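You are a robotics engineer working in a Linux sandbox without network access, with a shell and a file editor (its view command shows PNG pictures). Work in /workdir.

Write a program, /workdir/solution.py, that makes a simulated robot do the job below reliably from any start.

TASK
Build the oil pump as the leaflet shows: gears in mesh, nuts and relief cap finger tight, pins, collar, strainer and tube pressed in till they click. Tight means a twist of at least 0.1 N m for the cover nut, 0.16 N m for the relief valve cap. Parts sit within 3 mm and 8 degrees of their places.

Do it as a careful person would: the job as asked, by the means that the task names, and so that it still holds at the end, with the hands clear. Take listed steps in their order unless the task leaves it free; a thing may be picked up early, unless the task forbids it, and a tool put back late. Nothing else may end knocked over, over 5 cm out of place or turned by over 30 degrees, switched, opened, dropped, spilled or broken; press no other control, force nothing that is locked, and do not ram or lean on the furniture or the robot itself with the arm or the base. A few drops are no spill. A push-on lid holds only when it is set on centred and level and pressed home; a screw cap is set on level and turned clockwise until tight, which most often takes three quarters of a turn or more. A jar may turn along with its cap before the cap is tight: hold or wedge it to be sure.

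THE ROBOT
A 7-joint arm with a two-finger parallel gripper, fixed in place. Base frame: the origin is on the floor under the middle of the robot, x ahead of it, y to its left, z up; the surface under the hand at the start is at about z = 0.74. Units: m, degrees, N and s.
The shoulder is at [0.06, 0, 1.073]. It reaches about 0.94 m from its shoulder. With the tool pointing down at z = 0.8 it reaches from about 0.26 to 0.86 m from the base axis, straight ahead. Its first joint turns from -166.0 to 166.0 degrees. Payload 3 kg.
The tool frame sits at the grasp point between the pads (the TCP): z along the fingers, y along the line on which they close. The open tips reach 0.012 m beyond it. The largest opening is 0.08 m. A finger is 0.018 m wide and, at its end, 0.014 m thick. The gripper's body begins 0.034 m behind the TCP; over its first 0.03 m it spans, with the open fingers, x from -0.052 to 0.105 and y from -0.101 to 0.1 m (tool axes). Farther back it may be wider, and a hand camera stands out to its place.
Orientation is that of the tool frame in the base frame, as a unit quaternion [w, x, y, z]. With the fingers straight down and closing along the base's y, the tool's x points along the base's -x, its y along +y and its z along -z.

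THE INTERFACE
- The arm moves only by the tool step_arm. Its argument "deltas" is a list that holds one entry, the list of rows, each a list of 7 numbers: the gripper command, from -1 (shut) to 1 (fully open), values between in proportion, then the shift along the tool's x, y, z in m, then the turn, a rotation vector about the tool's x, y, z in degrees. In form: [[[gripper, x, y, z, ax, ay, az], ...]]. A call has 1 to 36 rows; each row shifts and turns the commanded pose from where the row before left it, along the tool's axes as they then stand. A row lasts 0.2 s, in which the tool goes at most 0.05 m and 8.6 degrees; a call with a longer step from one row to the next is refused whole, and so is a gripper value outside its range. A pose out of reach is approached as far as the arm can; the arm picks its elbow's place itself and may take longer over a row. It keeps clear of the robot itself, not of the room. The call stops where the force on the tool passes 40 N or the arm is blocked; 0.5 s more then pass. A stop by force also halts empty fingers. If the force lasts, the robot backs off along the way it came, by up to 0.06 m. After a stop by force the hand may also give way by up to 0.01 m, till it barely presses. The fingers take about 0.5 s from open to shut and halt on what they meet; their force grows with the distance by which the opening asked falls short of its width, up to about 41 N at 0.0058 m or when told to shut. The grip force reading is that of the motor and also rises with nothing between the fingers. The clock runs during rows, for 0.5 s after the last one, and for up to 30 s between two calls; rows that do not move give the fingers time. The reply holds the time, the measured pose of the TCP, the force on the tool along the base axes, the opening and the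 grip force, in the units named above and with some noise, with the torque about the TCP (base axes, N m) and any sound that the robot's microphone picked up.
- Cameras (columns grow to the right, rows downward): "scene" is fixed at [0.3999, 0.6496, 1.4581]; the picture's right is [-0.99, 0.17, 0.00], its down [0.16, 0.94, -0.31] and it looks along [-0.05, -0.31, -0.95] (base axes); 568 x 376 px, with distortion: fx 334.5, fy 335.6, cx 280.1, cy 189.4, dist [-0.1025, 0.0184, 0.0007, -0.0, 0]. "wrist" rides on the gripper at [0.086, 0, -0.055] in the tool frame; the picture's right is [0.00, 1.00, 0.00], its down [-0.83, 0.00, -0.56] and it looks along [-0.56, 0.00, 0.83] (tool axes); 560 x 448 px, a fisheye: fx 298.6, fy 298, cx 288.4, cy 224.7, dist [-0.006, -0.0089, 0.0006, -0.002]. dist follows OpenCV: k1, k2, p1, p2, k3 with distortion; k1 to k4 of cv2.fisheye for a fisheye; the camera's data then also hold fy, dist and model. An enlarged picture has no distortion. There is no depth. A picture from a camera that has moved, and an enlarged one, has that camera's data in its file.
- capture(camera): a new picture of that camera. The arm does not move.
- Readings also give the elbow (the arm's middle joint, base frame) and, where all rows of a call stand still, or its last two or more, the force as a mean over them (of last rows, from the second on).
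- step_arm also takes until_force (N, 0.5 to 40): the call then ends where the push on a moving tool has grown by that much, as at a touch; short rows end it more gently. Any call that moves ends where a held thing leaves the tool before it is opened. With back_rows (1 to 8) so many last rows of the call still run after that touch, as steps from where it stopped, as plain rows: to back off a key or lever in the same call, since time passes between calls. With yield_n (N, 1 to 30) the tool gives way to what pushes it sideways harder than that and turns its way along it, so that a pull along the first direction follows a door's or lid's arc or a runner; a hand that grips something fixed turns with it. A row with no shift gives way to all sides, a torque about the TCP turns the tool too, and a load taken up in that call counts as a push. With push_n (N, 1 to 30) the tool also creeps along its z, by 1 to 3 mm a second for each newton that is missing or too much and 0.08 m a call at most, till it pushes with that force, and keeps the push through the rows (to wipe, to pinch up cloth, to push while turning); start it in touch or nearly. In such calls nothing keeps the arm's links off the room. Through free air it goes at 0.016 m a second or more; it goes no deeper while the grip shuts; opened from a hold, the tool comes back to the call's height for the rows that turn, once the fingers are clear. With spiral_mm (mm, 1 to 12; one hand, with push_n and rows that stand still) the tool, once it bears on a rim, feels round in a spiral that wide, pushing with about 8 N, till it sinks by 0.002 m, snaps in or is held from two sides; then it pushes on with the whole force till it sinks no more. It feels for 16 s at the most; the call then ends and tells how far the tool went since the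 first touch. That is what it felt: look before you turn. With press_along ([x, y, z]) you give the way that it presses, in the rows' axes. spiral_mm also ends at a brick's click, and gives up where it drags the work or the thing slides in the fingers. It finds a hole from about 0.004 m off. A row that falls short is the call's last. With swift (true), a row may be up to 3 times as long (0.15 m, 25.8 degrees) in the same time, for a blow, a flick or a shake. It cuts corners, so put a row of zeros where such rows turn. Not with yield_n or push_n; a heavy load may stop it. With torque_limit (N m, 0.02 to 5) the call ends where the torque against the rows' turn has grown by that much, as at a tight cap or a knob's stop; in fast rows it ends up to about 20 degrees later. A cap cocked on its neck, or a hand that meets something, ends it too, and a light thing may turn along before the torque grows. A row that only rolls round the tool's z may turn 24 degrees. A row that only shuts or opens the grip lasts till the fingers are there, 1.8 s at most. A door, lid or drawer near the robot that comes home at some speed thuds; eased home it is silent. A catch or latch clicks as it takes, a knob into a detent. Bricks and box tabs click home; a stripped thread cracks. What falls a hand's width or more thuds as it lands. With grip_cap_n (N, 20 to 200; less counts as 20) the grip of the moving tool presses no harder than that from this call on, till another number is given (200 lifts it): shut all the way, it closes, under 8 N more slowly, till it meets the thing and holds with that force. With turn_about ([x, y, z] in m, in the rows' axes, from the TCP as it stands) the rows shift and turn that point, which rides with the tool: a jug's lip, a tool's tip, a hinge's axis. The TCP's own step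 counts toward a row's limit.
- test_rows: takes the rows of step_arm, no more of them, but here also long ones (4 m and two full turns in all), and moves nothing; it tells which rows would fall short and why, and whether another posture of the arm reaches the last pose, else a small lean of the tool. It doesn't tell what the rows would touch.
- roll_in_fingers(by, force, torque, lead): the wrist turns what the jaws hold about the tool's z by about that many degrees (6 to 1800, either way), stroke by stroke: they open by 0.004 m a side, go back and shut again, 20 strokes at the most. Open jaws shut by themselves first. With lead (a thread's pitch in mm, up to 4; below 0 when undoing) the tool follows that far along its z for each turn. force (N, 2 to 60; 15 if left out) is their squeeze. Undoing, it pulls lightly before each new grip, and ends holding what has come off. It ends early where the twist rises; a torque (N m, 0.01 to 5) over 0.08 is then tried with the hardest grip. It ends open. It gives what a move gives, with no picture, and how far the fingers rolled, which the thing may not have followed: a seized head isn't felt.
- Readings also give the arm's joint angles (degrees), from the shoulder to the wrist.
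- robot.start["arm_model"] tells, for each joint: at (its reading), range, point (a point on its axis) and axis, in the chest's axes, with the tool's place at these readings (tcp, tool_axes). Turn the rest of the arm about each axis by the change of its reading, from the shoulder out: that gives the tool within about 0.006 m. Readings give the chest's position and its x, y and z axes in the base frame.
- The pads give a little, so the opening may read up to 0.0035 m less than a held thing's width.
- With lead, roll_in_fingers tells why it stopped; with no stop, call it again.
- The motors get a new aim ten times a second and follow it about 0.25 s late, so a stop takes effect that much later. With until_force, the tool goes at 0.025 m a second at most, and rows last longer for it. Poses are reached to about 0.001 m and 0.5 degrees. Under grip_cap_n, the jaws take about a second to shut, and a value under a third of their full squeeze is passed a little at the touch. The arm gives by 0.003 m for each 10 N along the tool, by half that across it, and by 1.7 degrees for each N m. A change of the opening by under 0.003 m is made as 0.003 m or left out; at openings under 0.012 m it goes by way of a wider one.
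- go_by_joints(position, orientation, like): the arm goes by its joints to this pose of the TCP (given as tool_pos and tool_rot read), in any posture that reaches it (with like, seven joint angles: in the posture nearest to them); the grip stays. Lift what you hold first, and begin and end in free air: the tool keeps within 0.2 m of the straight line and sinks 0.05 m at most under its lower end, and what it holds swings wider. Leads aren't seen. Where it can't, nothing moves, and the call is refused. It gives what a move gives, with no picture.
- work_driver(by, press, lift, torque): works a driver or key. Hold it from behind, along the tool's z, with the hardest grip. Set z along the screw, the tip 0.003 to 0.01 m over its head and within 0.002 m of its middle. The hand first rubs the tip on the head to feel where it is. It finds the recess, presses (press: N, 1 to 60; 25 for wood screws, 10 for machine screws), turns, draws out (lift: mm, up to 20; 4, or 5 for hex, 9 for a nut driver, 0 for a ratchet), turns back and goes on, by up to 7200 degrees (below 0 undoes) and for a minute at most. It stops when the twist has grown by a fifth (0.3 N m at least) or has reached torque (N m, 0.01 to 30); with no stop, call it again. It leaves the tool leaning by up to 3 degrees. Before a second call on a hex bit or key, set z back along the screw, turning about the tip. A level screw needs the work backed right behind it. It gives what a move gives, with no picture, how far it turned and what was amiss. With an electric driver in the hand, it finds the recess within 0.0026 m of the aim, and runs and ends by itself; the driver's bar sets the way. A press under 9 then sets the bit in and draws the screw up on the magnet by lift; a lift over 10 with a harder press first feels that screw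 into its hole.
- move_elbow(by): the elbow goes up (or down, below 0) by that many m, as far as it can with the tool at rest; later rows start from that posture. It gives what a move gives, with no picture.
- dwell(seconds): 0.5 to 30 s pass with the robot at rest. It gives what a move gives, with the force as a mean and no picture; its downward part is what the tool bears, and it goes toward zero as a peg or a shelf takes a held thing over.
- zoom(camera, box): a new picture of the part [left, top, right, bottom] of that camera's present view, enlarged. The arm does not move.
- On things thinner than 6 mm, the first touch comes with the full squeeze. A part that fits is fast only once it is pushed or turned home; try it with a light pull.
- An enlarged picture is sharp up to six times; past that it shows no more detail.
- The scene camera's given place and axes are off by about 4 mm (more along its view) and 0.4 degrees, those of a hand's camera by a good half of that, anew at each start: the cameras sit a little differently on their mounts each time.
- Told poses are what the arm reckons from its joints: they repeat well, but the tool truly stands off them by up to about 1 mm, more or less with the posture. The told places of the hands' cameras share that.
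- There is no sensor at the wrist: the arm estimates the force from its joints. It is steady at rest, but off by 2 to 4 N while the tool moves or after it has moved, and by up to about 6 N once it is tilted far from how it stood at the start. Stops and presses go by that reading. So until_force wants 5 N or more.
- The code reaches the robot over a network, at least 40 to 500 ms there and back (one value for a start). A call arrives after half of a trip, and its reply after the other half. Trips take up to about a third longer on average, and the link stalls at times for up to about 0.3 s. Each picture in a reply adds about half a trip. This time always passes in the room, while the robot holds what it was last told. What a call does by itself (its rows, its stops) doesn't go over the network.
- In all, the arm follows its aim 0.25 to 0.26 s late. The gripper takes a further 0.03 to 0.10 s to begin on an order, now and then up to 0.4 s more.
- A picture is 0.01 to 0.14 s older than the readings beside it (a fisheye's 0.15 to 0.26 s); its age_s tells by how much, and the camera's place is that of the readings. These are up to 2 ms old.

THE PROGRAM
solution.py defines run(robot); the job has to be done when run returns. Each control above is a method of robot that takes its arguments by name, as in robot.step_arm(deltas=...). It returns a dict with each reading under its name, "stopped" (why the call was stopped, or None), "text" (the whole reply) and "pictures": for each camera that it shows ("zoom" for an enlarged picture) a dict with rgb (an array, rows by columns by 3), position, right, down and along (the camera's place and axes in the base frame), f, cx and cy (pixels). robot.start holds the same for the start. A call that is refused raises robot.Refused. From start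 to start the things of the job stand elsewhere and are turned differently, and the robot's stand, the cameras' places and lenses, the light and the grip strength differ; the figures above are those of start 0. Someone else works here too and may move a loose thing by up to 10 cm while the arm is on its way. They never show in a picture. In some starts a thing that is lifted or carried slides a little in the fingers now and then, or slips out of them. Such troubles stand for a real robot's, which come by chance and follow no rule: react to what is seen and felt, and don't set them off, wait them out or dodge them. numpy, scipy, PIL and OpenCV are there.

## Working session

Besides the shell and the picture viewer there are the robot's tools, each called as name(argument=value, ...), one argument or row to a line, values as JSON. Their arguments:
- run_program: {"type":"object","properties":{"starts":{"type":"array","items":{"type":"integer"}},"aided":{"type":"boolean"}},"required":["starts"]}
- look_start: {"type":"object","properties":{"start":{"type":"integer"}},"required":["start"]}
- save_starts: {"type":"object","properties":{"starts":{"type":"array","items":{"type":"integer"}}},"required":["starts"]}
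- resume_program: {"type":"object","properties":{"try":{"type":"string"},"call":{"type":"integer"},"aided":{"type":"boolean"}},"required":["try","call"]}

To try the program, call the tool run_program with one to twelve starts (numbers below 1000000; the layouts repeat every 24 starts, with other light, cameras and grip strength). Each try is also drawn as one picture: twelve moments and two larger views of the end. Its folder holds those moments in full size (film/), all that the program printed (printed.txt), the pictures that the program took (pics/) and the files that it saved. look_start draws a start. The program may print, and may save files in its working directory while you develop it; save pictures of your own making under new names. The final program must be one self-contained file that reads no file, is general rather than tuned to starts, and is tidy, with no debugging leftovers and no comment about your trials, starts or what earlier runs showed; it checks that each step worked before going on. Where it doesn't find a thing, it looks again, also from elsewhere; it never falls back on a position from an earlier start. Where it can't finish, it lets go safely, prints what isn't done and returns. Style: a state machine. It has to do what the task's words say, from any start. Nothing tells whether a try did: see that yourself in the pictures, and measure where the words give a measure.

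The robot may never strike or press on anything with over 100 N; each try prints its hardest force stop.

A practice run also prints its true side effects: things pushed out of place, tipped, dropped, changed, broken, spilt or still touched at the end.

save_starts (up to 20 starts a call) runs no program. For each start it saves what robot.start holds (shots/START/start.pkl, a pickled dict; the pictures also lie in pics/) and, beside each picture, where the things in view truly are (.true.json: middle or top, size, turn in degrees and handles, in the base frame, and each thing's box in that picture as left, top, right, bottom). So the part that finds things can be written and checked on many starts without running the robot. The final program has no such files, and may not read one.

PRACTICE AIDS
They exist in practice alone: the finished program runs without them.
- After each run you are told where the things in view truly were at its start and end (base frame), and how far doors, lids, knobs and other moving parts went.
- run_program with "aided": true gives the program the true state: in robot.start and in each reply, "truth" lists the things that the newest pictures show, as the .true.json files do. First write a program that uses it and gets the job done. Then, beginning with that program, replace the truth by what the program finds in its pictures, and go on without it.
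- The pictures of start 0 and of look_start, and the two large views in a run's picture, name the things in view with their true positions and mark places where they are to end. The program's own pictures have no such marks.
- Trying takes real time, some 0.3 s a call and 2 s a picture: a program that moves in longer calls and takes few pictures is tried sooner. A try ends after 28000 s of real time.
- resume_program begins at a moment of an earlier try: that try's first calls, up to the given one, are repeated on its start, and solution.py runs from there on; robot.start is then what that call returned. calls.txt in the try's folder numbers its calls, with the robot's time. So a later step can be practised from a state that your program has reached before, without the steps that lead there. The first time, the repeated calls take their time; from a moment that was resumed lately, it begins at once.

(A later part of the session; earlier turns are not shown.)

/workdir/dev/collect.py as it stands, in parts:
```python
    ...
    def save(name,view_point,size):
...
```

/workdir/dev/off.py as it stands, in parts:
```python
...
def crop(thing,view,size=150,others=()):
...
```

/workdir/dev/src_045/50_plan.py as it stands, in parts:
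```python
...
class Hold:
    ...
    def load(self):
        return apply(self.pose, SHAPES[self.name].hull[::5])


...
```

View /tmp/a.png

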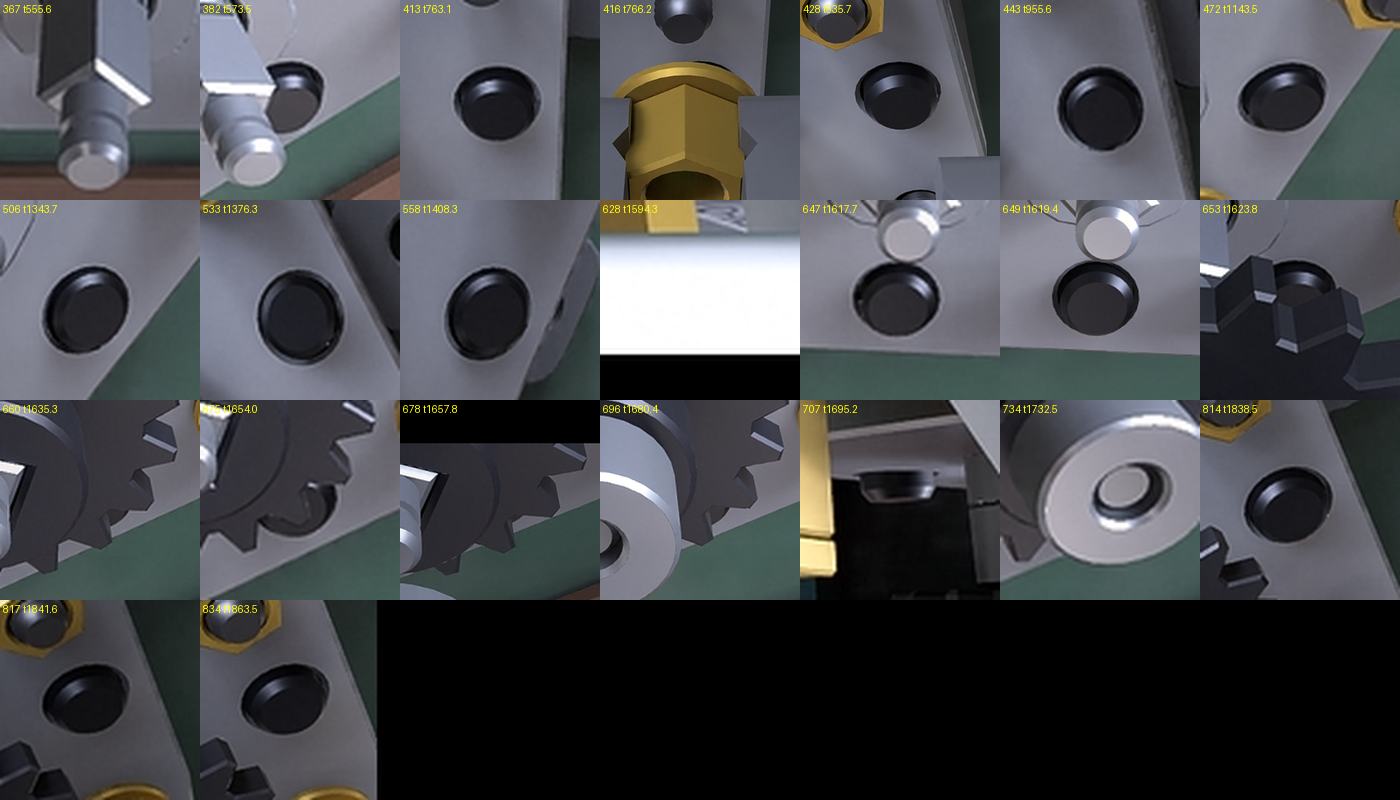

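```bash
cd /workdir; grep -l "pop" runs/*/log.txt runs/*/printed.txt 2>/dev/null | head -20; grep -h "pop" runs/*/log.txt runs/*/printed.txt 2>/dev/null | cut -c1-260 | head -20; echo; grep -h " measure pin" runs/*/log.txt | awk '{print $0}' | grep -oE "truth \[[^]]*\]" | awk '{print $NF}' | sort | uniq -c; grep -ohE "'heard': '[^']*'" runs/*/log.txt | sort | uniq -c
```

```text
runs/015_start7/log.txt
   [136 t160.2] step_arm 3 {} p [356.  474.2 807.9] F [ 1.1  1.1 -0.9] M [ 0.14  0.13 -0.08] w 10.7 g 35  {'heard': 'pop'}

     98 785.]
      5 786.]
      1 'heard': 'pop'
    237 'heard': 'snap'
     12 'heard': 'thud'
      4 'heard': 'thud, thud'
```

```bash
cd /workdir; for f in runs/02[5-9]*/log.txt; do awk -v f=$f '/step 5 align -> INSERT/{p=1} p&&/step_arm/{print f, $0} /step 5 insert/{p=0}' $f; done | cut -c6-250 | head -70; for m in pin spindle tube collar strainer; do echo $m; grep -h " measure $m" runs/*/log.txt | grep -oE "foot_top_z': \[[^]]*\]" | sort | uniq -c; done
```

```text
025_start0/log.txt    [473 t593.5] step_arm 30 {'until_force': 6} p [385.7 470.3 851.9] F [ 1.6  0.  -1.9] M [0.   0.15 0.04] w 27.8 g 41 stopped in row 11: the force on the tool changed by as much as was asked; the commanded po 
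025_start0/log.txt    [474 t601.2] step_arm 8 {'push_n': 8, 'spiral_mm': 3, 'press_along': [0.0018499519012505673, -0.0007599802405137466, 0.9999980000519986]} p [385.2 469.4 810.7] F [0.  0.  2.6] M [-0.03  0.02  0.  ] w 27.8 g 41 stopped in ro
025_start1/log.txt    [342 t542.7] step_arm 30 {'until_force': 6} p [412.8 535.8 811.8] F [-0.5 -1.8 -2.2] M [ 0.23 -0.07  0.36] w 28.1 g 37 stopped in row 30: the force on the tool changed by as much as was asked; the commanded po 
025_start2/log.txt    [444 t624.5] step_arm 30 {'until_force': 6} p [525.1 477.1 821.4] F [-3.  -1.6 -0.5] M [-0.1  -0.38  0.17] w 27.9 g 33 stopped in row 27: the force on the tool changed by as much as was asked; the commanded po 
025_start2/log.txt    [445 t630.2] step_arm 8 {'push_n': 8, 'spiral_mm': 3, 'press_along': [-0.002759304655226884, -0.0006198437993625609, 0.9999960010077464]} p [524.9 476.2 811.8] F [-2.2 -1.3  5.2] M [-0.18 -0.29  0.03] w 27.9 g 34 stopped in
025_start7/log.txt    [374 t485.0] step_arm 30 {'until_force': 6} p [399.5 505.5 811.1] F [ 0.3 -1.3 -3. ] M [0.17 0.13 0.05] w 27.8 g 35 stopped in row 30: the force on the tool changed by as much as was asked; the commanded po 
026_start27/log.txt    [349 t509.6] step_arm 30 {'until_force': 6} p [388.9 437.1 810.5] F [ 2.4  2.4 -0.2] M [-0.24  0.13 -0.12] w 27.7 g 34 stopped in row 30: the force on the tool changed by as much as was asked; the commanded po 
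026_start29/log.txt    [341 t562.3] step_arm 30 {'until_force': 6} p [356.6 567.4 811.1] F [ 1.1  0.1 -0.5] M [-0.21  0.26  0.12] w 27.8 g 36 stopped in row 30: the force on the tool changed by as much as was asked; the commanded po 
026_start30/log.txt    [395 t597.9] step_arm 30 {'until_force': 6} p [363.7 436.3 829.7] F [-2.4 -1.7 -3.4] M [ 0.24 -0.34  0.14] w 27.4 g 41 stopped in row 27: the force on the tool changed by as much as was asked; the commanded po 
026_start30/log.txt    [396 t604.4] step_arm 8 {'push_n': 8, 'spiral_mm': 3, 'press_along': [-0.004758651935315137, 0.0041665708202023675, 0.9999799972596244]} p [363.6 435.5 820.3] F [-2.5  0.4  4.2] M [ 0.27 -0.11  0.04] w 27.4 g 41 stopped in
026_start30/log.txt    [397 t605.8] step_arm 1 {'until_force': 6} p [363.6 435.6 820.3] F [-0.1 -0.1 -1.5] M [ 0.22 -0.03  0.01] w 27.4 g 41 stopped in row 1: the force on the tool changed by as much as was asked; the commanded pos 
026_start32/log.txt    [629 t820.0] step_arm 30 {'until_force': 6} p [400.4 508.4 811.3] F [ 1.5 -0.7  0. ] M [0.24 0.08 0.  ] w 28.0 g 39 stopped in row 30: the force on the tool changed by as much as was asked; the commanded po 
026_start33/log.txt    [363 t496.4] step_arm 30 {'until_force': 6} p [456.3 399.7 810.7] F [-2.1 -0.1 -2.6] M [ 0.05 -0.08  0.12] w 27.9 g 45 stopped in row 30: the force on the tool changed by as much as was asked; the commanded po 
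027_start51/log.txt    [546 t833.6] step_arm 30 {'until_force': 6} p [389.4 437.2 820.2] F [ 0.6  0.6 -2.2] M [-0.17  0.39 -0.04] w 27.8 g 40 stopped in row 27: the force on the tool changed by as much as was asked; the commanded po 
027_start51/log.txt    [547 t839.2] step_arm 8 {'push_n': 8, 'spiral_mm': 3, 'press_along': [0.0018567318521449854, 0.0007414935598985894, 0.9999980013650677]} p [389.3 436.3 810.7] F [ 0.9 -1.3  4.4] M [ 0.06  0.26 -0.15] w 27.8 g 40 stopped in
027_start52/log.txt    [443 t676.1] step_arm 30 {'until_force': 6} p [351.5 466.6 811.3] F [-0.5 -1.2 -3.1] M [ 0.14 -0.11 -0.01] w 28.1 g 33 stopped in row 30: the force on the tool changed by as much as was asked; the commanded po 
028_start72/log.txt    [385 t565.2] step_arm 30 {'until_force': 6} p [385.6 470.4 812.3] F [-0.8 -0.8 -1.1] M [0.11 0.1  0.08] w 28.0 g 36 stopped in row 30: the force on the tool changed by as much as was asked; the commanded po 
028_start73/log.txt    [358 t562.3] step_arm 30 {'until_force': 6} p [412.4 535.7 811. ] F [ 0.4 -1.4 -0.5] M [ 0.21 -0.01  0.17] w 27.9 g 42 stopped in row 30: the force on the tool changed by as much as was asked; the commanded po 
028_start76/log.txt    [320 t480.7] step_arm 30 {'until_force': 6} p [350.8 467.3 821. ] F [-0.3  0.  -4.3] M [ 0.01 -0.17  0.14] w 27.8 g 40 stopped in row 27: the force on the tool changed by as much as was asked; the commanded po 
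028_start76/log.txt    [321 t486.7] step_arm 8 {'push_n': 8, 'spiral_mm': 3, 'press_along': [-0.0007678940306237742, -0.004405392055896287, 0.9999900013798095]} p [350.4 466.4 811.6] F [ 0.8 -1.4  4.5] M [0.45 0.09 0.09] w 27.8 g 40 stopped in r
028_start77/log.txt    [411 t585.2] step_arm 30 {'until_force': 6} p [356.5 567.3 810.6] F [-0.6  0.4 -3.4] M [-0.13  0.04  0.02] w 27.9 g 45 stopped in row 30: the force on the tool changed by as much as was asked; the commanded po 
028_start80/log.txt    [406 t621.9] step_arm 30 {'until_force': 6} p [400.1 508.2 809.6] F [-0.1  1.8 -3.2] M [0.   0.17 0.14] w 27.8 g 39 stopped in row 30: the force on the tool changed by as much as was asked; the commanded po 
028_start81/log.txt    [358 t534.6] step_arm 30 {'until_force': 6} p [456.5 399.8 821.2] F [ 0.  -0.1 -2.4] M [-0.03  0.06  0.12] w 28.1 g 32 stopped in row 26: the force on the tool changed by as much as was asked; the commanded po 
028_start81/log.txt    [359 t546.0] step_arm 8 {'push_n': 8, 'spiral_mm': 3, 'press_along': [0.0018499519012505673, -0.0007599802405137466, 0.9999980000519986]} p [457.  398.9 811.4] F [ 0.8 -0.2  2.2] M [-0.16 -0.14 -0.17] w 28.1 g 32 stopped i
029_start101/log.txt    [339 t530.2] step_arm 30 {'until_force': 6} p [356.3 567.8 829.3] F [-0.1  0.6 -3. ] M [ 0.09 -0.02  0.09] w 27.9 g 38 stopped in row 21: the force on the tool changed by as much as was asked; the commanded po 
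029_start101/log.txt    [340 t533.6] step_arm 8 {'push_n': 8, 'spiral_mm': 3, 'press_along': [-0.0039221571864525495, -0.0021511831507329037, 0.9999899944969732]} p [356.2 567.9 810.2] F [-0.5  1.   1. ] M [0.   0.03 0.12] w 27.9 g 38 stopped in
029_start103/log.txt    [326 t413.1] step_arm 30 {'until_force': 6} p [400.3 504.8 821.1] F [-1.7 -2.  -2.5] M [ 0.05 -0.02  0.1 ] w 28.1 g 42 stopped in row 27: the force on the tool changed by as much as was asked; the commanded po 
029_start103/log.txt    [327 t418.4] step_arm 8 {'push_n': 8, 'spiral_mm': 3, 'press_along': [0.002516603285176728, -0.001289284447131842, 0.9999960022187686]} p [399.6 504.2 811.8] F [-0.2 -2.6  2.9] M [0.04 0.05 0.04] w 28.1 g 42 stopped in ro
029_start107/log.txt    [489 t718.4] step_arm 30 {'until_force': 6} p [444.6 597.7 813.1] F [ 0.7 -3.2 -0.8] M [ 0.39 -0.19 -0.08] w 27.9 g 30 stopped in row 30: the force on the tool changed by as much as was asked; the commanded po 
029_start74/log.txt    [363 t469.0] step_arm 30 {'until_force': 6} p [525.1 475.9 810.9] F [-1.3  1.5 -1.9] M [-0.24 -0.1   0.15] w 27.8 g 35 stopped in row 30: the force on the tool changed by as much as was asked; the commanded po 
029_start75/log.txt    [317 t410.0] step_arm 30 {'until_force': 6} p [389.  437.  811.2] F [ 0.8 -0.6 -2.1] M [0.02 0.09 0.  ] w 27.8 g 28 stopped in row 30: the force on the tool changed by as much as was asked; the commanded po 
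029_start82/log.txt    [572 t812.2] step_arm 30 {'until_force': 6} p [400.4 416.7 810.9] F [ 1.3 -0.5 -1.3] M [0.13 0.09 0.13] w 27.8 g 42 stopped in row 30: the force on the tool changed by as much as was asked; the commanded po 
pin
     89 foot_top_z': [0.774, 0.796]
     13 foot_top_z': [0.774, 0.797]
      1 foot_top_z': [0.775, 0.797]
spindle
     46 foot_top_z': [0.746, 0.796]
tube
      1 foot_top_z': [0.768, 0.828]
collar
     32 foot_top_z': [0.828, 0.84]
strainer
      4 foot_top_z': [0.768, 0.851]
```

```bash
cd /workdir; grep -n -B32 -A22 "'heard': 'pop'" runs/015_start7/log.txt | cut -c1-200; grep -h "step 5 check\|measure cover" -A0 runs/028_start76/log.txt | cut -c1-200
```

```text
1-[54.87  0.03 44.81]
2-   [134 t158.0] step_arm 3 {'push_n': 25, 'spiral_mm': 3} p [355.6 473.3 796.3] F [-0.6 -1.2  9.7] M [0.06 0.1  0.12] w 10.7 g 35 stopped in row 3: it sank and bears again, or is held from two sides
3-      TEXT time_s: 158.0 | tool_pos: [0.3556, 0.4733, 0.7963] | tool_rot: [-0.003, 0.078, 0.997, -0.001] | ft_force: [0.3, -1.5, 2.8] | mean force: [-0.6, -1.17, 9.68] | ft_torque: [0.06, 0.1, 0.12]
4-[54.69  0.36 32.31]
5-[54.69  0.36 32.31] [ 0.75 -0.84  1.25]
6:   [136 t160.2] step_arm 3 {} p [356.  474.2 807.9] F [ 1.1  1.1 -0.9] M [ 0.14  0.13 -0.08] w 10.7 g 35  {'heard': 'pop'}
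7-[53.84 -0.13 43.91] [ 1.1  1.1 -0.9]
8-[54.53  0.23 44.11] [ 1.21  0.26 -0.87]
9-AFTER pin truth [355. 473. 794.] yaw 122.0 tilt 177 {'foot_top_z': [0.783, 0.805]}
[299 t448] step 5 check -> CHOOSE cpu 0.4 
--
 measure cover q 0.79 [-0.14  0.32 43.66] home 43.8 yaw 0.1 truth [351. 466. 797.] yaw -147.0 tilt 0 {'foot_top_z': [0.784, 0.81]}
```

```bash
cd /workdir; cat > solution.py <<'EOF'
import numpy as np
from scipy.spatial.transform import Rotation
def run(robot):
    st={'r':robot.start}
    def say(tag,r):
        st['r']=r;print(tag,np.round(r['tool_pos'],4),r.get('mean force',r['ft_force']),'HEARD',r.get('heard'),(r.get('stopped') or '')[:50])
    def go(tag,g,d,n=1,rest=0,**k):
        w,x,y,z=st['r']['tool_rot'];R=Rotation.from_quat([x,y,z,w]).as_matrix()
        v=(R.T@np.array(d)/n).tolist()
        say(tag,robot.step_arm(deltas=[[[g,*v,0,0,0]]*n+[[g,0,0,0,0,0,0]]*rest],**k))
    def truth():
        r=robot.capture(camera='wrist');print([(t['name'],t['centre'],t['tilt'],t['foot_top_z']) for t in r['truth'] if 'dowel' in t['name'] or 'pump cover' in t['name']])
    say('spiral',robot.start);truth()
    go('lower',-1,[0,0,-.002],until_force=6)
    go('open',-0.08,[0,0,0])
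    go('up',-0.08,[0,0,.05],4);truth()
    p=np.array(st['r']['tool_pos'])
    go('over',-1,[.3462-p[0],.5093-p[1],0],3,3);truth()
    p=np.array(st['r']['tool_pos'])
    go('down',-1,[0,0,.818-p[2]],5,2)
    go('touch',-1,[0,0,-.012],6,until_force=6)
    for k in range(5):
        if abs(st['r'].get('mean force',st['r']['ft_force'])[2])>28: break
        go('press',-1,[0,0,-.002],1,2)
    go('up',-1,[0,0,.06],4);truth()
EOF
```

```text
(no output)
```

resume_program(
  try="045_start504",
  call=361,
  aided=true,
)

```text
start 504: the program ran to its end; ended at 564 s after 16 calls; force stops 0; side effects: none; picture: runs/047_start504/film.png
truly, at the start (base frame, m): oil pump body middle [0.386, 0.471, 0.774], turned -45.0 degrees; idler gear middle [0.028, 0.671, 0.757], turned -136.0 degrees; drive gear middle [0.273, 0.76, 0.785], turned 156.0 degrees; pump cover middle [0.482, 0.196, 0.753], turned 143.0 degrees; relief plunger middle [0.164, 0.705, 0.759], turned 20.0 degrees; relief spring middle [0.304, 0.382, 0.755], turned 8.0 degrees; drive sprocket middle [0.619, 0.301, 0.756], turned 72.0 degrees; idler spindle middle [0.315, 0.574, 0.751], turned -9.0 degrees; dowel pin middle [0.114, 0.796, 0.746], turned -63.0 degrees; dowel pin middle [0.131, 0.466, 0.746], turned 73.0 degrees; cover nut middle [0.439, 0.308, 0.746], turned 9.0 degrees; cover nut middle [0.773, 0.283, 0.746], turned -158.0 degrees; cover nut middle [0.706, 0.164, 0.746], turned 23.0 degrees; cover nut middle [0.324, 0.276, 0.746], turned -93.0 degrees; relief valve cap middle [0.398, 0.652, 0.752], turned 114.0 degrees; retaining collar middle [0.583, 0.214, 0.746], turned -13.0 degrees
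truly, at the end (base frame, m): oil pump body middle [0.386, 0.471, 0.774], turned -45.0 degrees; drive gear middle [0.371, 0.484, 0.793], turned 88.0 degrees; pump cover middle [0.385, 0.47, 0.797], turned -45.0 degrees; relief plunger middle [0.164, 0.705, 0.759], turned 20.0 degrees; relief spring middle [0.304, 0.382, 0.755], turned 8.0 degrees; drive sprocket middle [0.619, 0.301, 0.756], turned 72.0 degrees; dowel pin middle [0.346, 0.509, 0.785], turned -176.0 degrees; dowel pin middle [0.424, 0.431, 0.785], turned 60.0 degrees; cover nut middle [0.439, 0.308, 0.746], turned 9.0 degrees; cover nut middle [0.773, 0.283, 0.746], turned -158.0 degrees; cover nut middle [0.706, 0.164, 0.746], turned 23.0 degrees; cover nut middle [0.324, 0.276, 0.746], turned -93.0 degrees; relief valve cap middle [0.398, 0.652, 0.752], turned 114.0 degrees; retaining collar middle [0.583, 0.214, 0.746], turned -13.0 degrees; pickup strainer middle [0.731, 0.51, 0.76], turned -3.0 degrees; outlet tube middle [0.511, 0.529, 0.751], turned -6.0 degrees
spiral [0.3851 0.4702 0.8167] [-0.88, -0.55, 3.7] HEARD None stopped in row 8: it sank and bears again, or is h
[('pump cover', [0.385, 0.47, 0.797], 0, [0.784, 0.81]), ('dowel pin', [0.424, 0.431, 0.785], 3, [0.774, 0.797])]
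lower [0.3851 0.4702 0.8167] [-1.3, 0.7, -2.4] HEARD None stopped in row 1: the force on the tool changed by
open [0.3852 0.4703 0.8168] [-1.07, 1.5, -0.38] HEARD None 
up [0.3847 0.4695 0.8661] [0.2, -0.3, -0.4] HEARD None 
[('pump cover', [0.385, 0.47, 0.797], 0, [0.784, 0.81]), ('dowel pin', [0.424, 0.431, 0.785], 3, [0.774, 0.797])]
over [0.3467 0.5098 0.8664] [1.12, 0.24, -0.72] HEARD None 
[('pump cover', [0.385, 0.47, 0.797], 0, [0.784, 0.81]), ('dowel pin', [0.346, 0.509, 0.785], 177, [0.774, 0.796]), ('dowel pin', [0.424, 0.431, 0.785], 3, [0.774, 0.797])]
down [0.3466 0.5101 0.8179] [0.14, 1.29, -0.09] HEARD None 
touch [0.3473 0.5104 0.8083] [-1.8, 0.9, 1.4] HEARD None stopped in row 6: the force on the tool changed by
press [0.3468 0.5099 0.8082] [-1.61, -0.31, 4.95] HEARD None 
press [0.3469 0.5101 0.8082] [-2.0, -1.46, 9.16] HEARD None 
press [0.347  0.5103 0.8081] [-2.78, -3.01, 13.36] HEARD None 
press [0.347  0.5103 0.8081] [-2.36, -2.89, 17.05] HEARD None 
press [0.3471 0.5103 0.808 ] [-4.12, -2.91, 20.95] HEARD None 
up [0.347  0.5095 0.859 ] [0.9, -0.3, -1.8] HEARD None 
[('pump cover', [0.385, 0.47, 0.797], 0, [0.784, 0.81]), ('dowel pin', [0.346, 0.509, 0.785], 180, [0.774, 0.796]), ('dowel pin', [0.424, 0.431, 0.785], 3, [0.774, 0.797])]
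```

```bash
cd /workdir; cp solution.py /tmp/exp_pin.py; cp /tmp/solution_045.py solution.py; md5sum solution.py
```

```text
a771dffdda11d9c1b716b185f00aa180  solution.py
```

```bash
cd /workdir; cat > /tmp/crop2.py <<'EOF'
import glob,json,numpy as np,cv2
run='045_start504'
calls=[l.split() for l in open(f'/workdir/runs/{run}/calls.txt')]
z=[(int(l[0]),l[1]) for l in calls if l[3]=='zoom']
fs=sorted(glob.glob(f'/workdir/runs/{run}/pics/*_zoom.png'),key=lambda f:int(f.split('/')[-1].split('_')[0]))
rows=[]
for P in (np.array([.3462,.5093,.796]),np.array([.4245,.431,.796])):
  ims=[]
  for (n,t),f in zip(z,fs):
    if n not in(367,382,385,398,413,428,443,457,472,814,834): continue
    j=json.load(open(f[:-3]+'json'));d=P-j['position']
    h=d.copy();h[2]=0;ob=np.degrees(np.arctan2(np.linalg.norm(h),-d[2]));h/=np.linalg.norm(h);s=np.cross([0,0,1],h)
    g=np.linspace(-.011,.011,220);pts=P+g[None,:,None]*s*-1-g[:,None,None]*h-np.array(j['position'])
    zz=pts@j['along'];u=j['f']*(pts@j['right'])/zz+j['cx'];v=j['f']*(pts@j['down'])/zz+j['cy']
    im=cv2.remap(cv2.imread(f),u.astype('f'),v.astype('f'),cv2.INTER_CUBIC)
    if im[110,110].sum()==0: continue
    im=np.clip(im*1.8,0,255).astype('uint8');cv2.putText(im,f'{n} obl {ob:.0f}',(2,12),0,.45,(0,255,255));ims.append(im)
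  rows.append(np.hstack((ims+[np.zeros_like(ims[0])]*8)[:8]))
cv2.imwrite('/tmp/a.png',np.vstack(rows))
EOF
python /tmp/crop2.py
```

```text
(no output)
```

View /tmp/a.png

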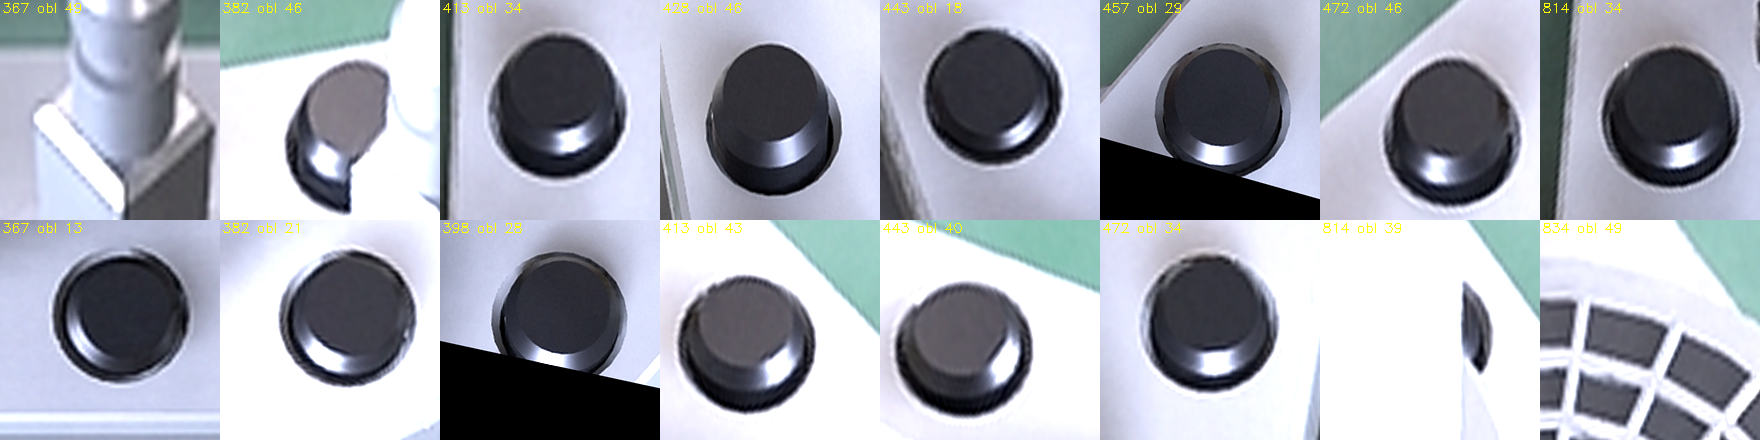

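```bash
cd /workdir; sed -i 's/if n not in(367,382,385,398,413,428,443,457,472,814,834)/if n not in(413,472,647,649,814,817,834) and n<818/' /tmp/crop2.py; python /tmp/crop2.py; tail -28 runs/045_start504/calls.txt | awk '{printf "%s:%s:%s ",$1,$2,substr($4,1,4)} END{print ""}'; python -c "
from PIL import Image
a=Image.open('/tmp/a.png');f=Image.open('/workdir/runs/045_start504/film/11_1867s.png');print(f.size)
a.crop((0,0,1760,220)).save('/tmp/a.png')"
```

```text
809:1833.1:dwel 810:1833.3:zoom 811:1834.7:step 812:1837.0:go_b 813:1838.2:dwel 814:1838.5:zoom 815:1840.1:step 816:1841.4:dwel 817:1841.6:zoom 818:1843.0:step 819:1844.3:step 820:1847.3:step 821:1848.5:step 822:1850.0:step 823:1850.9:step 824:1852.2:step 825:1853.6:step 826:1855.3:step 827:1856.4:step 828:1857.6:step 829:1858.8:step 830:1859.8:step 831:1860.7:step 832:1862.0:step 833:1863.2:dwel 834:1863.5:zoom 835:1866.0:step 836:1867.1:step 
(640, 400)
```

View /tmp/a.png

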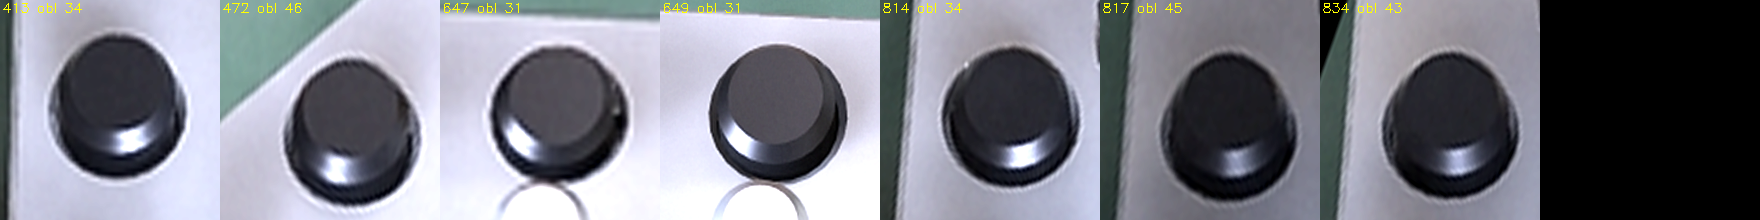

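```bash
cd /workdir; md5sum solution.py; cat dev/src_045/*.py | md5sum
```

```text
a771dffdda11d9c1b716b185f00aa180  solution.py
a771dffdda11d9c1b716b185f00aa180  -
```

run_program(
  starts=[508,509,510,511],
)

```text
start 508: the program ran to its end; ended at 1822 s after 735 calls; force stops 0; side effects: none; picture: runs/048_start508/film.png
truly, at the start (base frame, m): oil pump body middle [0.352, 0.465, 0.774], turned -147.0 degrees; idler gear middle [0.192, 0.411, 0.752], turned 157.0 degrees; drive gear middle [0.036, 0.659, 0.793], turned 24.0 degrees; pump cover middle [0.327, 0.238, 0.753], turned 137.0 degrees; drive sprocket middle [0.543, 0.036, 0.748], turned 144.0 degrees; idler spindle middle [0.329, 0.632, 0.747], turned 151.0 degrees; dowel pin middle [0.384, 0.711, 0.746], turned -166.0 degrees; cover nut middle [0.252, 0.354, 0.746], turned -174.0 degrees; cover nut middle [0.506, 0.181, 0.746], turned 110.0 degrees; cover nut middle [0.647, 0.388, 0.746], turned -32.0 degrees; cover nut middle [0.651, 0.115, 0.746], turned -55.0 degrees; relief valve cap middle [0.206, 0.336, 0.752], turned -46.0 degrees; retaining collar middle [0.535, 0.15, 0.746], turned -171.0 degrees; pickup strainer middle [0.438, 0.226, 0.76], turned -116.0 degrees; outlet tube middle [0.394, 0.139, 0.751], turned 166.0 degrees; pump kit board middle [0.58, 0.283, 0.752], turned -45.0 degrees
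truly, at the end (base frame, m): oil pump body middle [0.351, 0.465, 0.774], turned -147.0 degrees; drive gear middle [0.368, 0.477, 0.793], turned 8.0 degrees; pump cover middle [0.351, 0.466, 0.797], turned -147.0 degrees; drive sprocket middle [0.368, 0.477, 0.819], turned -172.0 degrees; dowel pin middle [0.397, 0.496, 0.785], turned -78.0 degrees; dowel pin middle [0.305, 0.436, 0.785], turned 112.0 degrees; cover nut middle [0.324, 0.413, 0.8], turned 122.0 degrees; cover nut middle [0.411, 0.47, 0.8], turned 122.0 degrees; cover nut middle [0.378, 0.52, 0.8], turned 7.0 degrees; cover nut middle [0.291, 0.463, 0.8], turned 18.0 degrees; relief valve cap middle [0.409, 0.423, 0.8], turned 163.0 degrees; retaining collar middle [0.368, 0.477, 0.834], turned 179.0 degrees; pickup strainer middle [0.315, 0.521, 0.81], turned 134.0 degrees; outlet tube middle [0.367, 0.396, 0.798], turned 11.0 degrees; pump kit board middle [0.103, 0.592, 0.75], turned -47.0 degrees; leaflet middle [0.651, 0.619, 0.873], turned -52.0 degrees
The pump is built.

start 509: the program ran to its end; ended at 1918 s after 794 calls; force stops 1, the hardest at 40 N; side effects: none; picture: runs/048_start509/film.png
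truly, at the start (base frame, m): oil pump body middle [0.355, 0.567, 0.774], turned 111.0 degrees; idler gear middle [0.053, 0.626, 0.759], turned -170.0 degrees; drive gear middle [0.143, 0.595, 0.793], turned 120.0 degrees; pump cover middle [0.398, 0.294, 0.753], turned -118.0 degrees; relief plunger middle [0.38, 0.742, 0.751], turned 44.0 degrees; relief spring middle [0.198, 0.697, 0.763], turned 131.0 degrees; drive sprocket middle [0.667, 0.268, 0.748], turned 122.0 degrees; idler spindle middle [0.321, 0.77, 0.747], turned 119.0 degrees; dowel pin middle [0.13, 0.771, 0.754], turned -28.0 degrees; dowel pin middle [0.104, 0.839, 0.754], turned -57.0 degrees; cover nut middle [0.26, 0.438, 0.746], turned -33.0 degrees; cover nut middle [0.208, 0.412, 0.746], turned -60.0 degrees; cover nut middle [0.598, 0.213, 0.746], turned -138.0 degrees; relief valve cap middle [0.186, 0.517, 0.752], turned 51.0 degrees; retaining collar middle [0.538, 0.542, 0.746], turned -150.0 degrees; pickup strainer middle [0.537, 0.418, 0.777], turned 174.0 degrees
truly, at the end (base frame, m): oil pump body middle [0.355, 0.567, 0.774], turned 111.0 degrees; drive gear middle [0.363, 0.549, 0.793], turned 117.0 degrees; pump cover middle [0.356, 0.568, 0.797], turned 110.0 degrees; drive sprocket middle [0.363, 0.549, 0.819], turned 117.0 degrees; dowel pin middle [0.337, 0.619, 0.785], turned 140.0 degrees; dowel pin middle [0.375, 0.516, 0.785], turned 146.0 degrees; cover nut middle [0.31, 0.605, 0.8], turned -114.0 degrees; cover nut middle [0.366, 0.626, 0.8], turned 168.0 degrees; cover nut middle [0.402, 0.529, 0.8], turned -130.0 degrees; cover nut middle [0.346, 0.508, 0.8], turned -85.0 degrees; relief valve cap middle [0.301, 0.52, 0.8], turned 14.0 degrees; retaining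 collar middle [0.363, 0.549, 0.834], turned -41.0 degrees; pickup strainer middle [0.418, 0.59, 0.81], turned -56.0 degrees; outlet tube middle [0.283, 0.567, 0.798], turned -69.0 degrees; leaflet middle [0.632, 0.726, 0.873], turned -31.0 degrees; pump kit board middle [0.544, 0.389, 0.752], turned -45.0 degrees
The pump is built.

start 510: the program ran to its end; ended at 1760 s after 811 calls; force stops 0; side effects: none; picture: runs/048_start510/film.png
truly, at the start (base frame, m): oil pump body middle [0.364, 0.437, 0.774], turned -46.0 degrees; idler gear middle [0.272, 0.818, 0.752], turned 86.0 degrees; drive gear middle [0.086, 0.611, 0.793], turned -63.0 degrees; pump cover middle [0.456, 0.154, 0.753], turned 133.0 degrees; relief plunger middle [0.224, 0.363, 0.751], turned 45.0 degrees; relief spring middle [0.53, 0.521, 0.755], turned 110.0 degrees; drive sprocket middle [0.342, 0.268, 0.748], turned 41.0 degrees; idler spindle middle [0.182, 0.835, 0.747], turned 15.0 degrees; dowel pin middle [0.152, 0.49, 0.754], turned 137.0 degrees; dowel pin middle [0.256, 0.277, 0.746], turned -116.0 degrees; cover nut middle [0.281, 0.518, 0.746], turned 112.0 degrees; cover nut middle [0.508, 0.221, 0.746], turned 178.0 degrees; cover nut middle [0.595, 0.232, 0.754], turned -14.0 degrees; cover nut middle [0.728, 0.213, 0.746], turned -91.0 degrees; relief valve cap middle [0.068, 0.477, 0.752], turned 166.0 degrees; retaining collar middle [0.551, 0.424, 0.754], turned -131.0 degrees
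truly, at the end (base frame, m): oil pump body middle [0.364, 0.437, 0.774], turned -46.0 degrees; drive gear middle [0.349, 0.45, 0.793], turned -82.0 degrees; pump cover middle [0.363, 0.436, 0.797], turned -45.0 degrees; drive sprocket middle [0.35, 0.451, 0.819], turned 8.0 degrees; dowel pin middle [0.324, 0.475, 0.785], turned 136.0 degrees; dowel pin middle [0.401, 0.397, 0.785], turned 169.0 degrees; cover nut middle [0.421, 0.42, 0.8], turned 130.0 degrees; cover nut middle [0.378, 0.378, 0.8], turned -167.0 degrees; cover nut middle [0.305, 0.452, 0.8], turned 15.0 degrees; cover nut middle [0.348, 0.494, 0.8], turned -66.0 degrees; relief valve cap middle [0.394, 0.501, 0.8], turned 23.0 degrees; retaining collar middle [0.349, 0.45, 0.834], turned -90.0 degrees; pickup strainer middle [0.316, 0.39, 0.81], turned -156.0 degrees; outlet tube middle [0.429, 0.466, 0.798], turned -100.0 degrees; pump kit board middle [0.159, 0.612, 0.75], turned -45.0 degrees; pump kit board middle [0.578, 0.286, 0.752], turned -45.0 degrees
The pump is built.

start 511: the program ran to its end; ended at 1664 s after 769 calls; force stops 1, the hardest at 40 N; side effects: none; picture: runs/048_start511/film.png
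truly, at the start (base frame, m): oil pump body middle [0.4, 0.505, 0.774], turned -144.0 degrees; idler gear middle [0.003, 0.756, 0.752], turned -67.0 degrees; drive gear middle [0.293, 0.63, 0.793], turned 154.0 degrees; pump cover middle [0.425, 0.201, 0.753], turned -143.0 degrees; relief plunger middle [0.102, 0.459, 0.751], turned -125.0 degrees; relief spring middle [0.233, 0.425, 0.755], turned -122.0 degrees; drive sprocket middle [0.476, 0.105, 0.748], turned -132.0 degrees; idler spindle middle [0.166, 0.564, 0.755], turned -1.0 degrees; dowel pin middle [0.228, 0.768, 0.746], turned -122.0 degrees; dowel pin middle [0.118, 0.407, 0.746], turned -76.0 degrees; cover nut middle [0.379, 0.278, 0.746], turned 9.0 degrees; cover nut middle [0.331, 0.378, 0.746], turned 66.0 degrees; cover nut middle [0.535, 0.061, 0.746], turned -68.0 degrees; cover nut middle [0.628, 0.421, 0.746], turned -25.0 degrees; relief valve cap middle [0.235, 0.352, 0.752], turned 87.0 degrees; retaining collar middle [0.585, 0.243, 0.754], turned -42.0 degrees
truly, at the end (base frame, m): oil pump body middle [0.4, 0.504, 0.774], turned -144.0 degrees; drive gear middle [0.416, 0.517, 0.793], turned 139.0 degrees; pump cover middle [0.399, 0.505, 0.797], turned -144.0 degrees; drive sprocket middle [0.415, 0.517, 0.819], turned -41.0 degrees; dowel pin middle [0.355, 0.473, 0.785], turned 75.0 degrees; dowel pin middle [0.444, 0.537, 0.785], turned 50.0 degrees; cover nut middle [0.424, 0.56, 0.8], turned 36.0 degrees; cover nut middle [0.375, 0.451, 0.8], turned 19.0 degrees; cover nut middle [0.34, 0.499, 0.8], turned -70.0 degrees; cover nut middle [0.459, 0.511, 0.8], turned 6.0 degrees; relief valve cap middle [0.459, 0.465, 0.8], turned -46.0 degrees; retaining collar middle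 [0.416, 0.517, 0.834], turned -56.0 degrees; pickup strainer middle [0.361, 0.559, 0.81], turned 169.0 degrees; outlet tube middle [0.419, 0.435, 0.798], turned 92.0 degrees; pump kit board middle [0.159, 0.612, 0.75], turned -45.0 degrees; leaflet middle [0.623, 0.68, 0.873], turned -56.0 degrees
GRASP: the spindle slipped out of the fingers
INSERT: the drive gear does not go onto its seat
GRASP: the tube slipped out of the fingers
The pump is built.
```

```bash
cd /workdir; md5sum solution.py runs/045_start500/solution.py runs/048_start511/solution.py; python - <<'EOF'
from PIL import Image,ImageDraw
import glob
fs=sorted(glob.glob('/workdir/runs/045_start5*/film.png')+glob.glob('/workdir/runs/048_start5*/film.png'))
o=Image.new('RGB',(4*420,3*420))
for k,f in enumerate(fs):
    d=f[:-8];z=sorted(glob.glob(d+'pics/*_zoom.png'),key=lambda p:int(p.split('/')[-1].split('_')[0]))
    im=Image.open(f).convert('RGB').crop((740,600,1180,1000)).resize((420,382));o.paste(im,(420*(k%4),420*(k//4)+20))
    ImageDraw.Draw(o).text((420*(k%4)+4,420*(k//4)+4),d.split('/')[-2],fill=(255,255,255))
o.save('/tmp/a.png')
EOF
cat runs/04[58]_start5*/printed.txt | sort | uniq -c; for s in runs/045_start5*/ runs/048_start5*/; do echo $s $(grep -cE "slipped|left the tool" $s/printed.txt); done
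```

```text
a771dffdda11d9c1b716b185f00aa180  solution.py
a771dffdda11d9c1b716b185f00aa180  runs/045_start500/solution.py
a771dffdda11d9c1b716b185f00aa180  runs/048_start511/solution.py
      2 ALIGN: the arm did not get there (the held thing left the tool; the commanded pose is now the measured one)
      1 GRASP: the cover slipped out of the fingers
      2 GRASP: the pin slipped out of the fingers
      2 GRASP: the spindle slipped out of the fingers
      1 GRASP: the sprocket slipped out of the fingers
      1 GRASP: the strainer slipped out of the fingers
      1 GRASP: the tube slipped out of the fingers
      1 INSERT: the drive gear does not go onto its seat
      1 INSERT: the spindle met something over its seat
      1 SET_DOWN: the arm did not get there (the held thing left the tool; the commanded pose is now the measured one)
     12 The pump is built.
runs/045_start500/ 0
runs/045_start501/ 1
runs/045_start502/ 0
runs/045_start503/ 2
runs/045_start504/ 3
runs/045_start505/ 0
runs/045_start506/ 2
runs/045_start507/ 1
runs/048_start508/ 0
runs/048_start509/ 0
runs/048_start510/ 0
runs/048_start511/ 2
```

View /tmp/a.png

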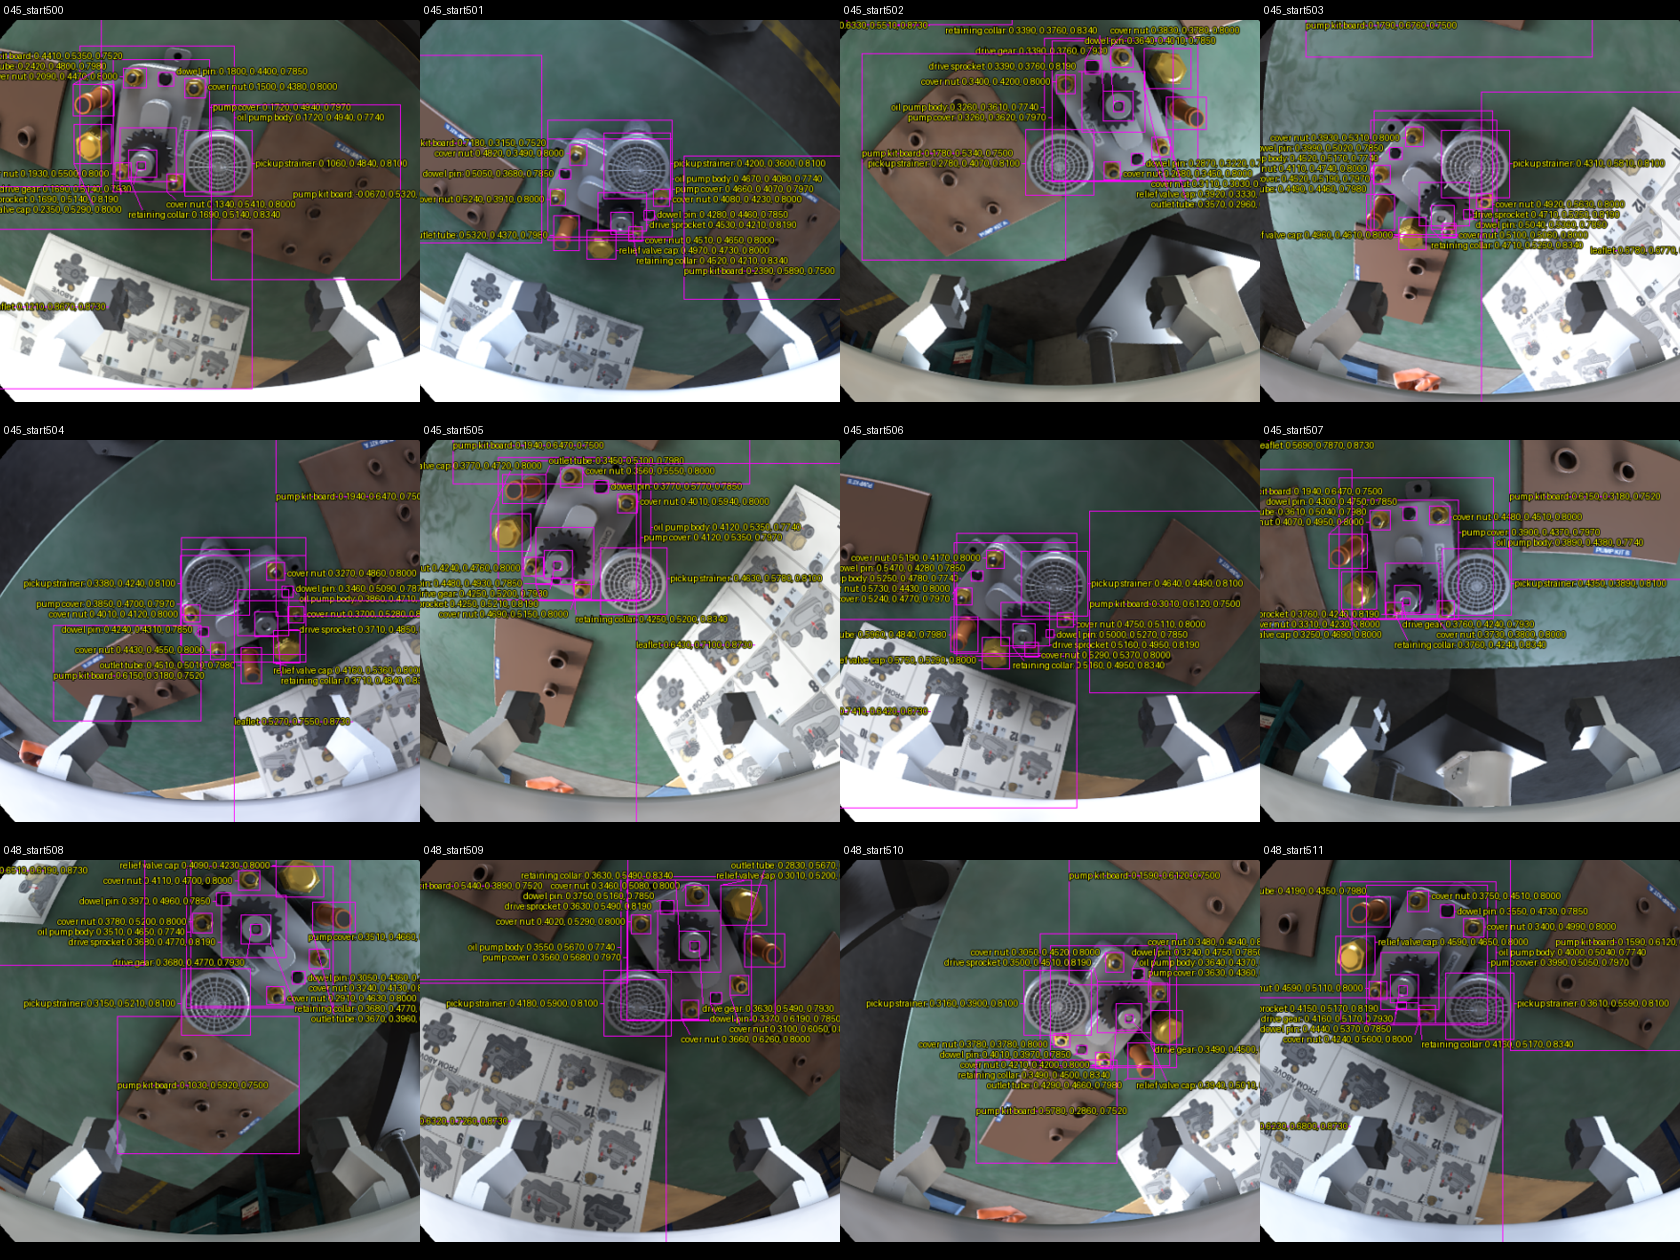

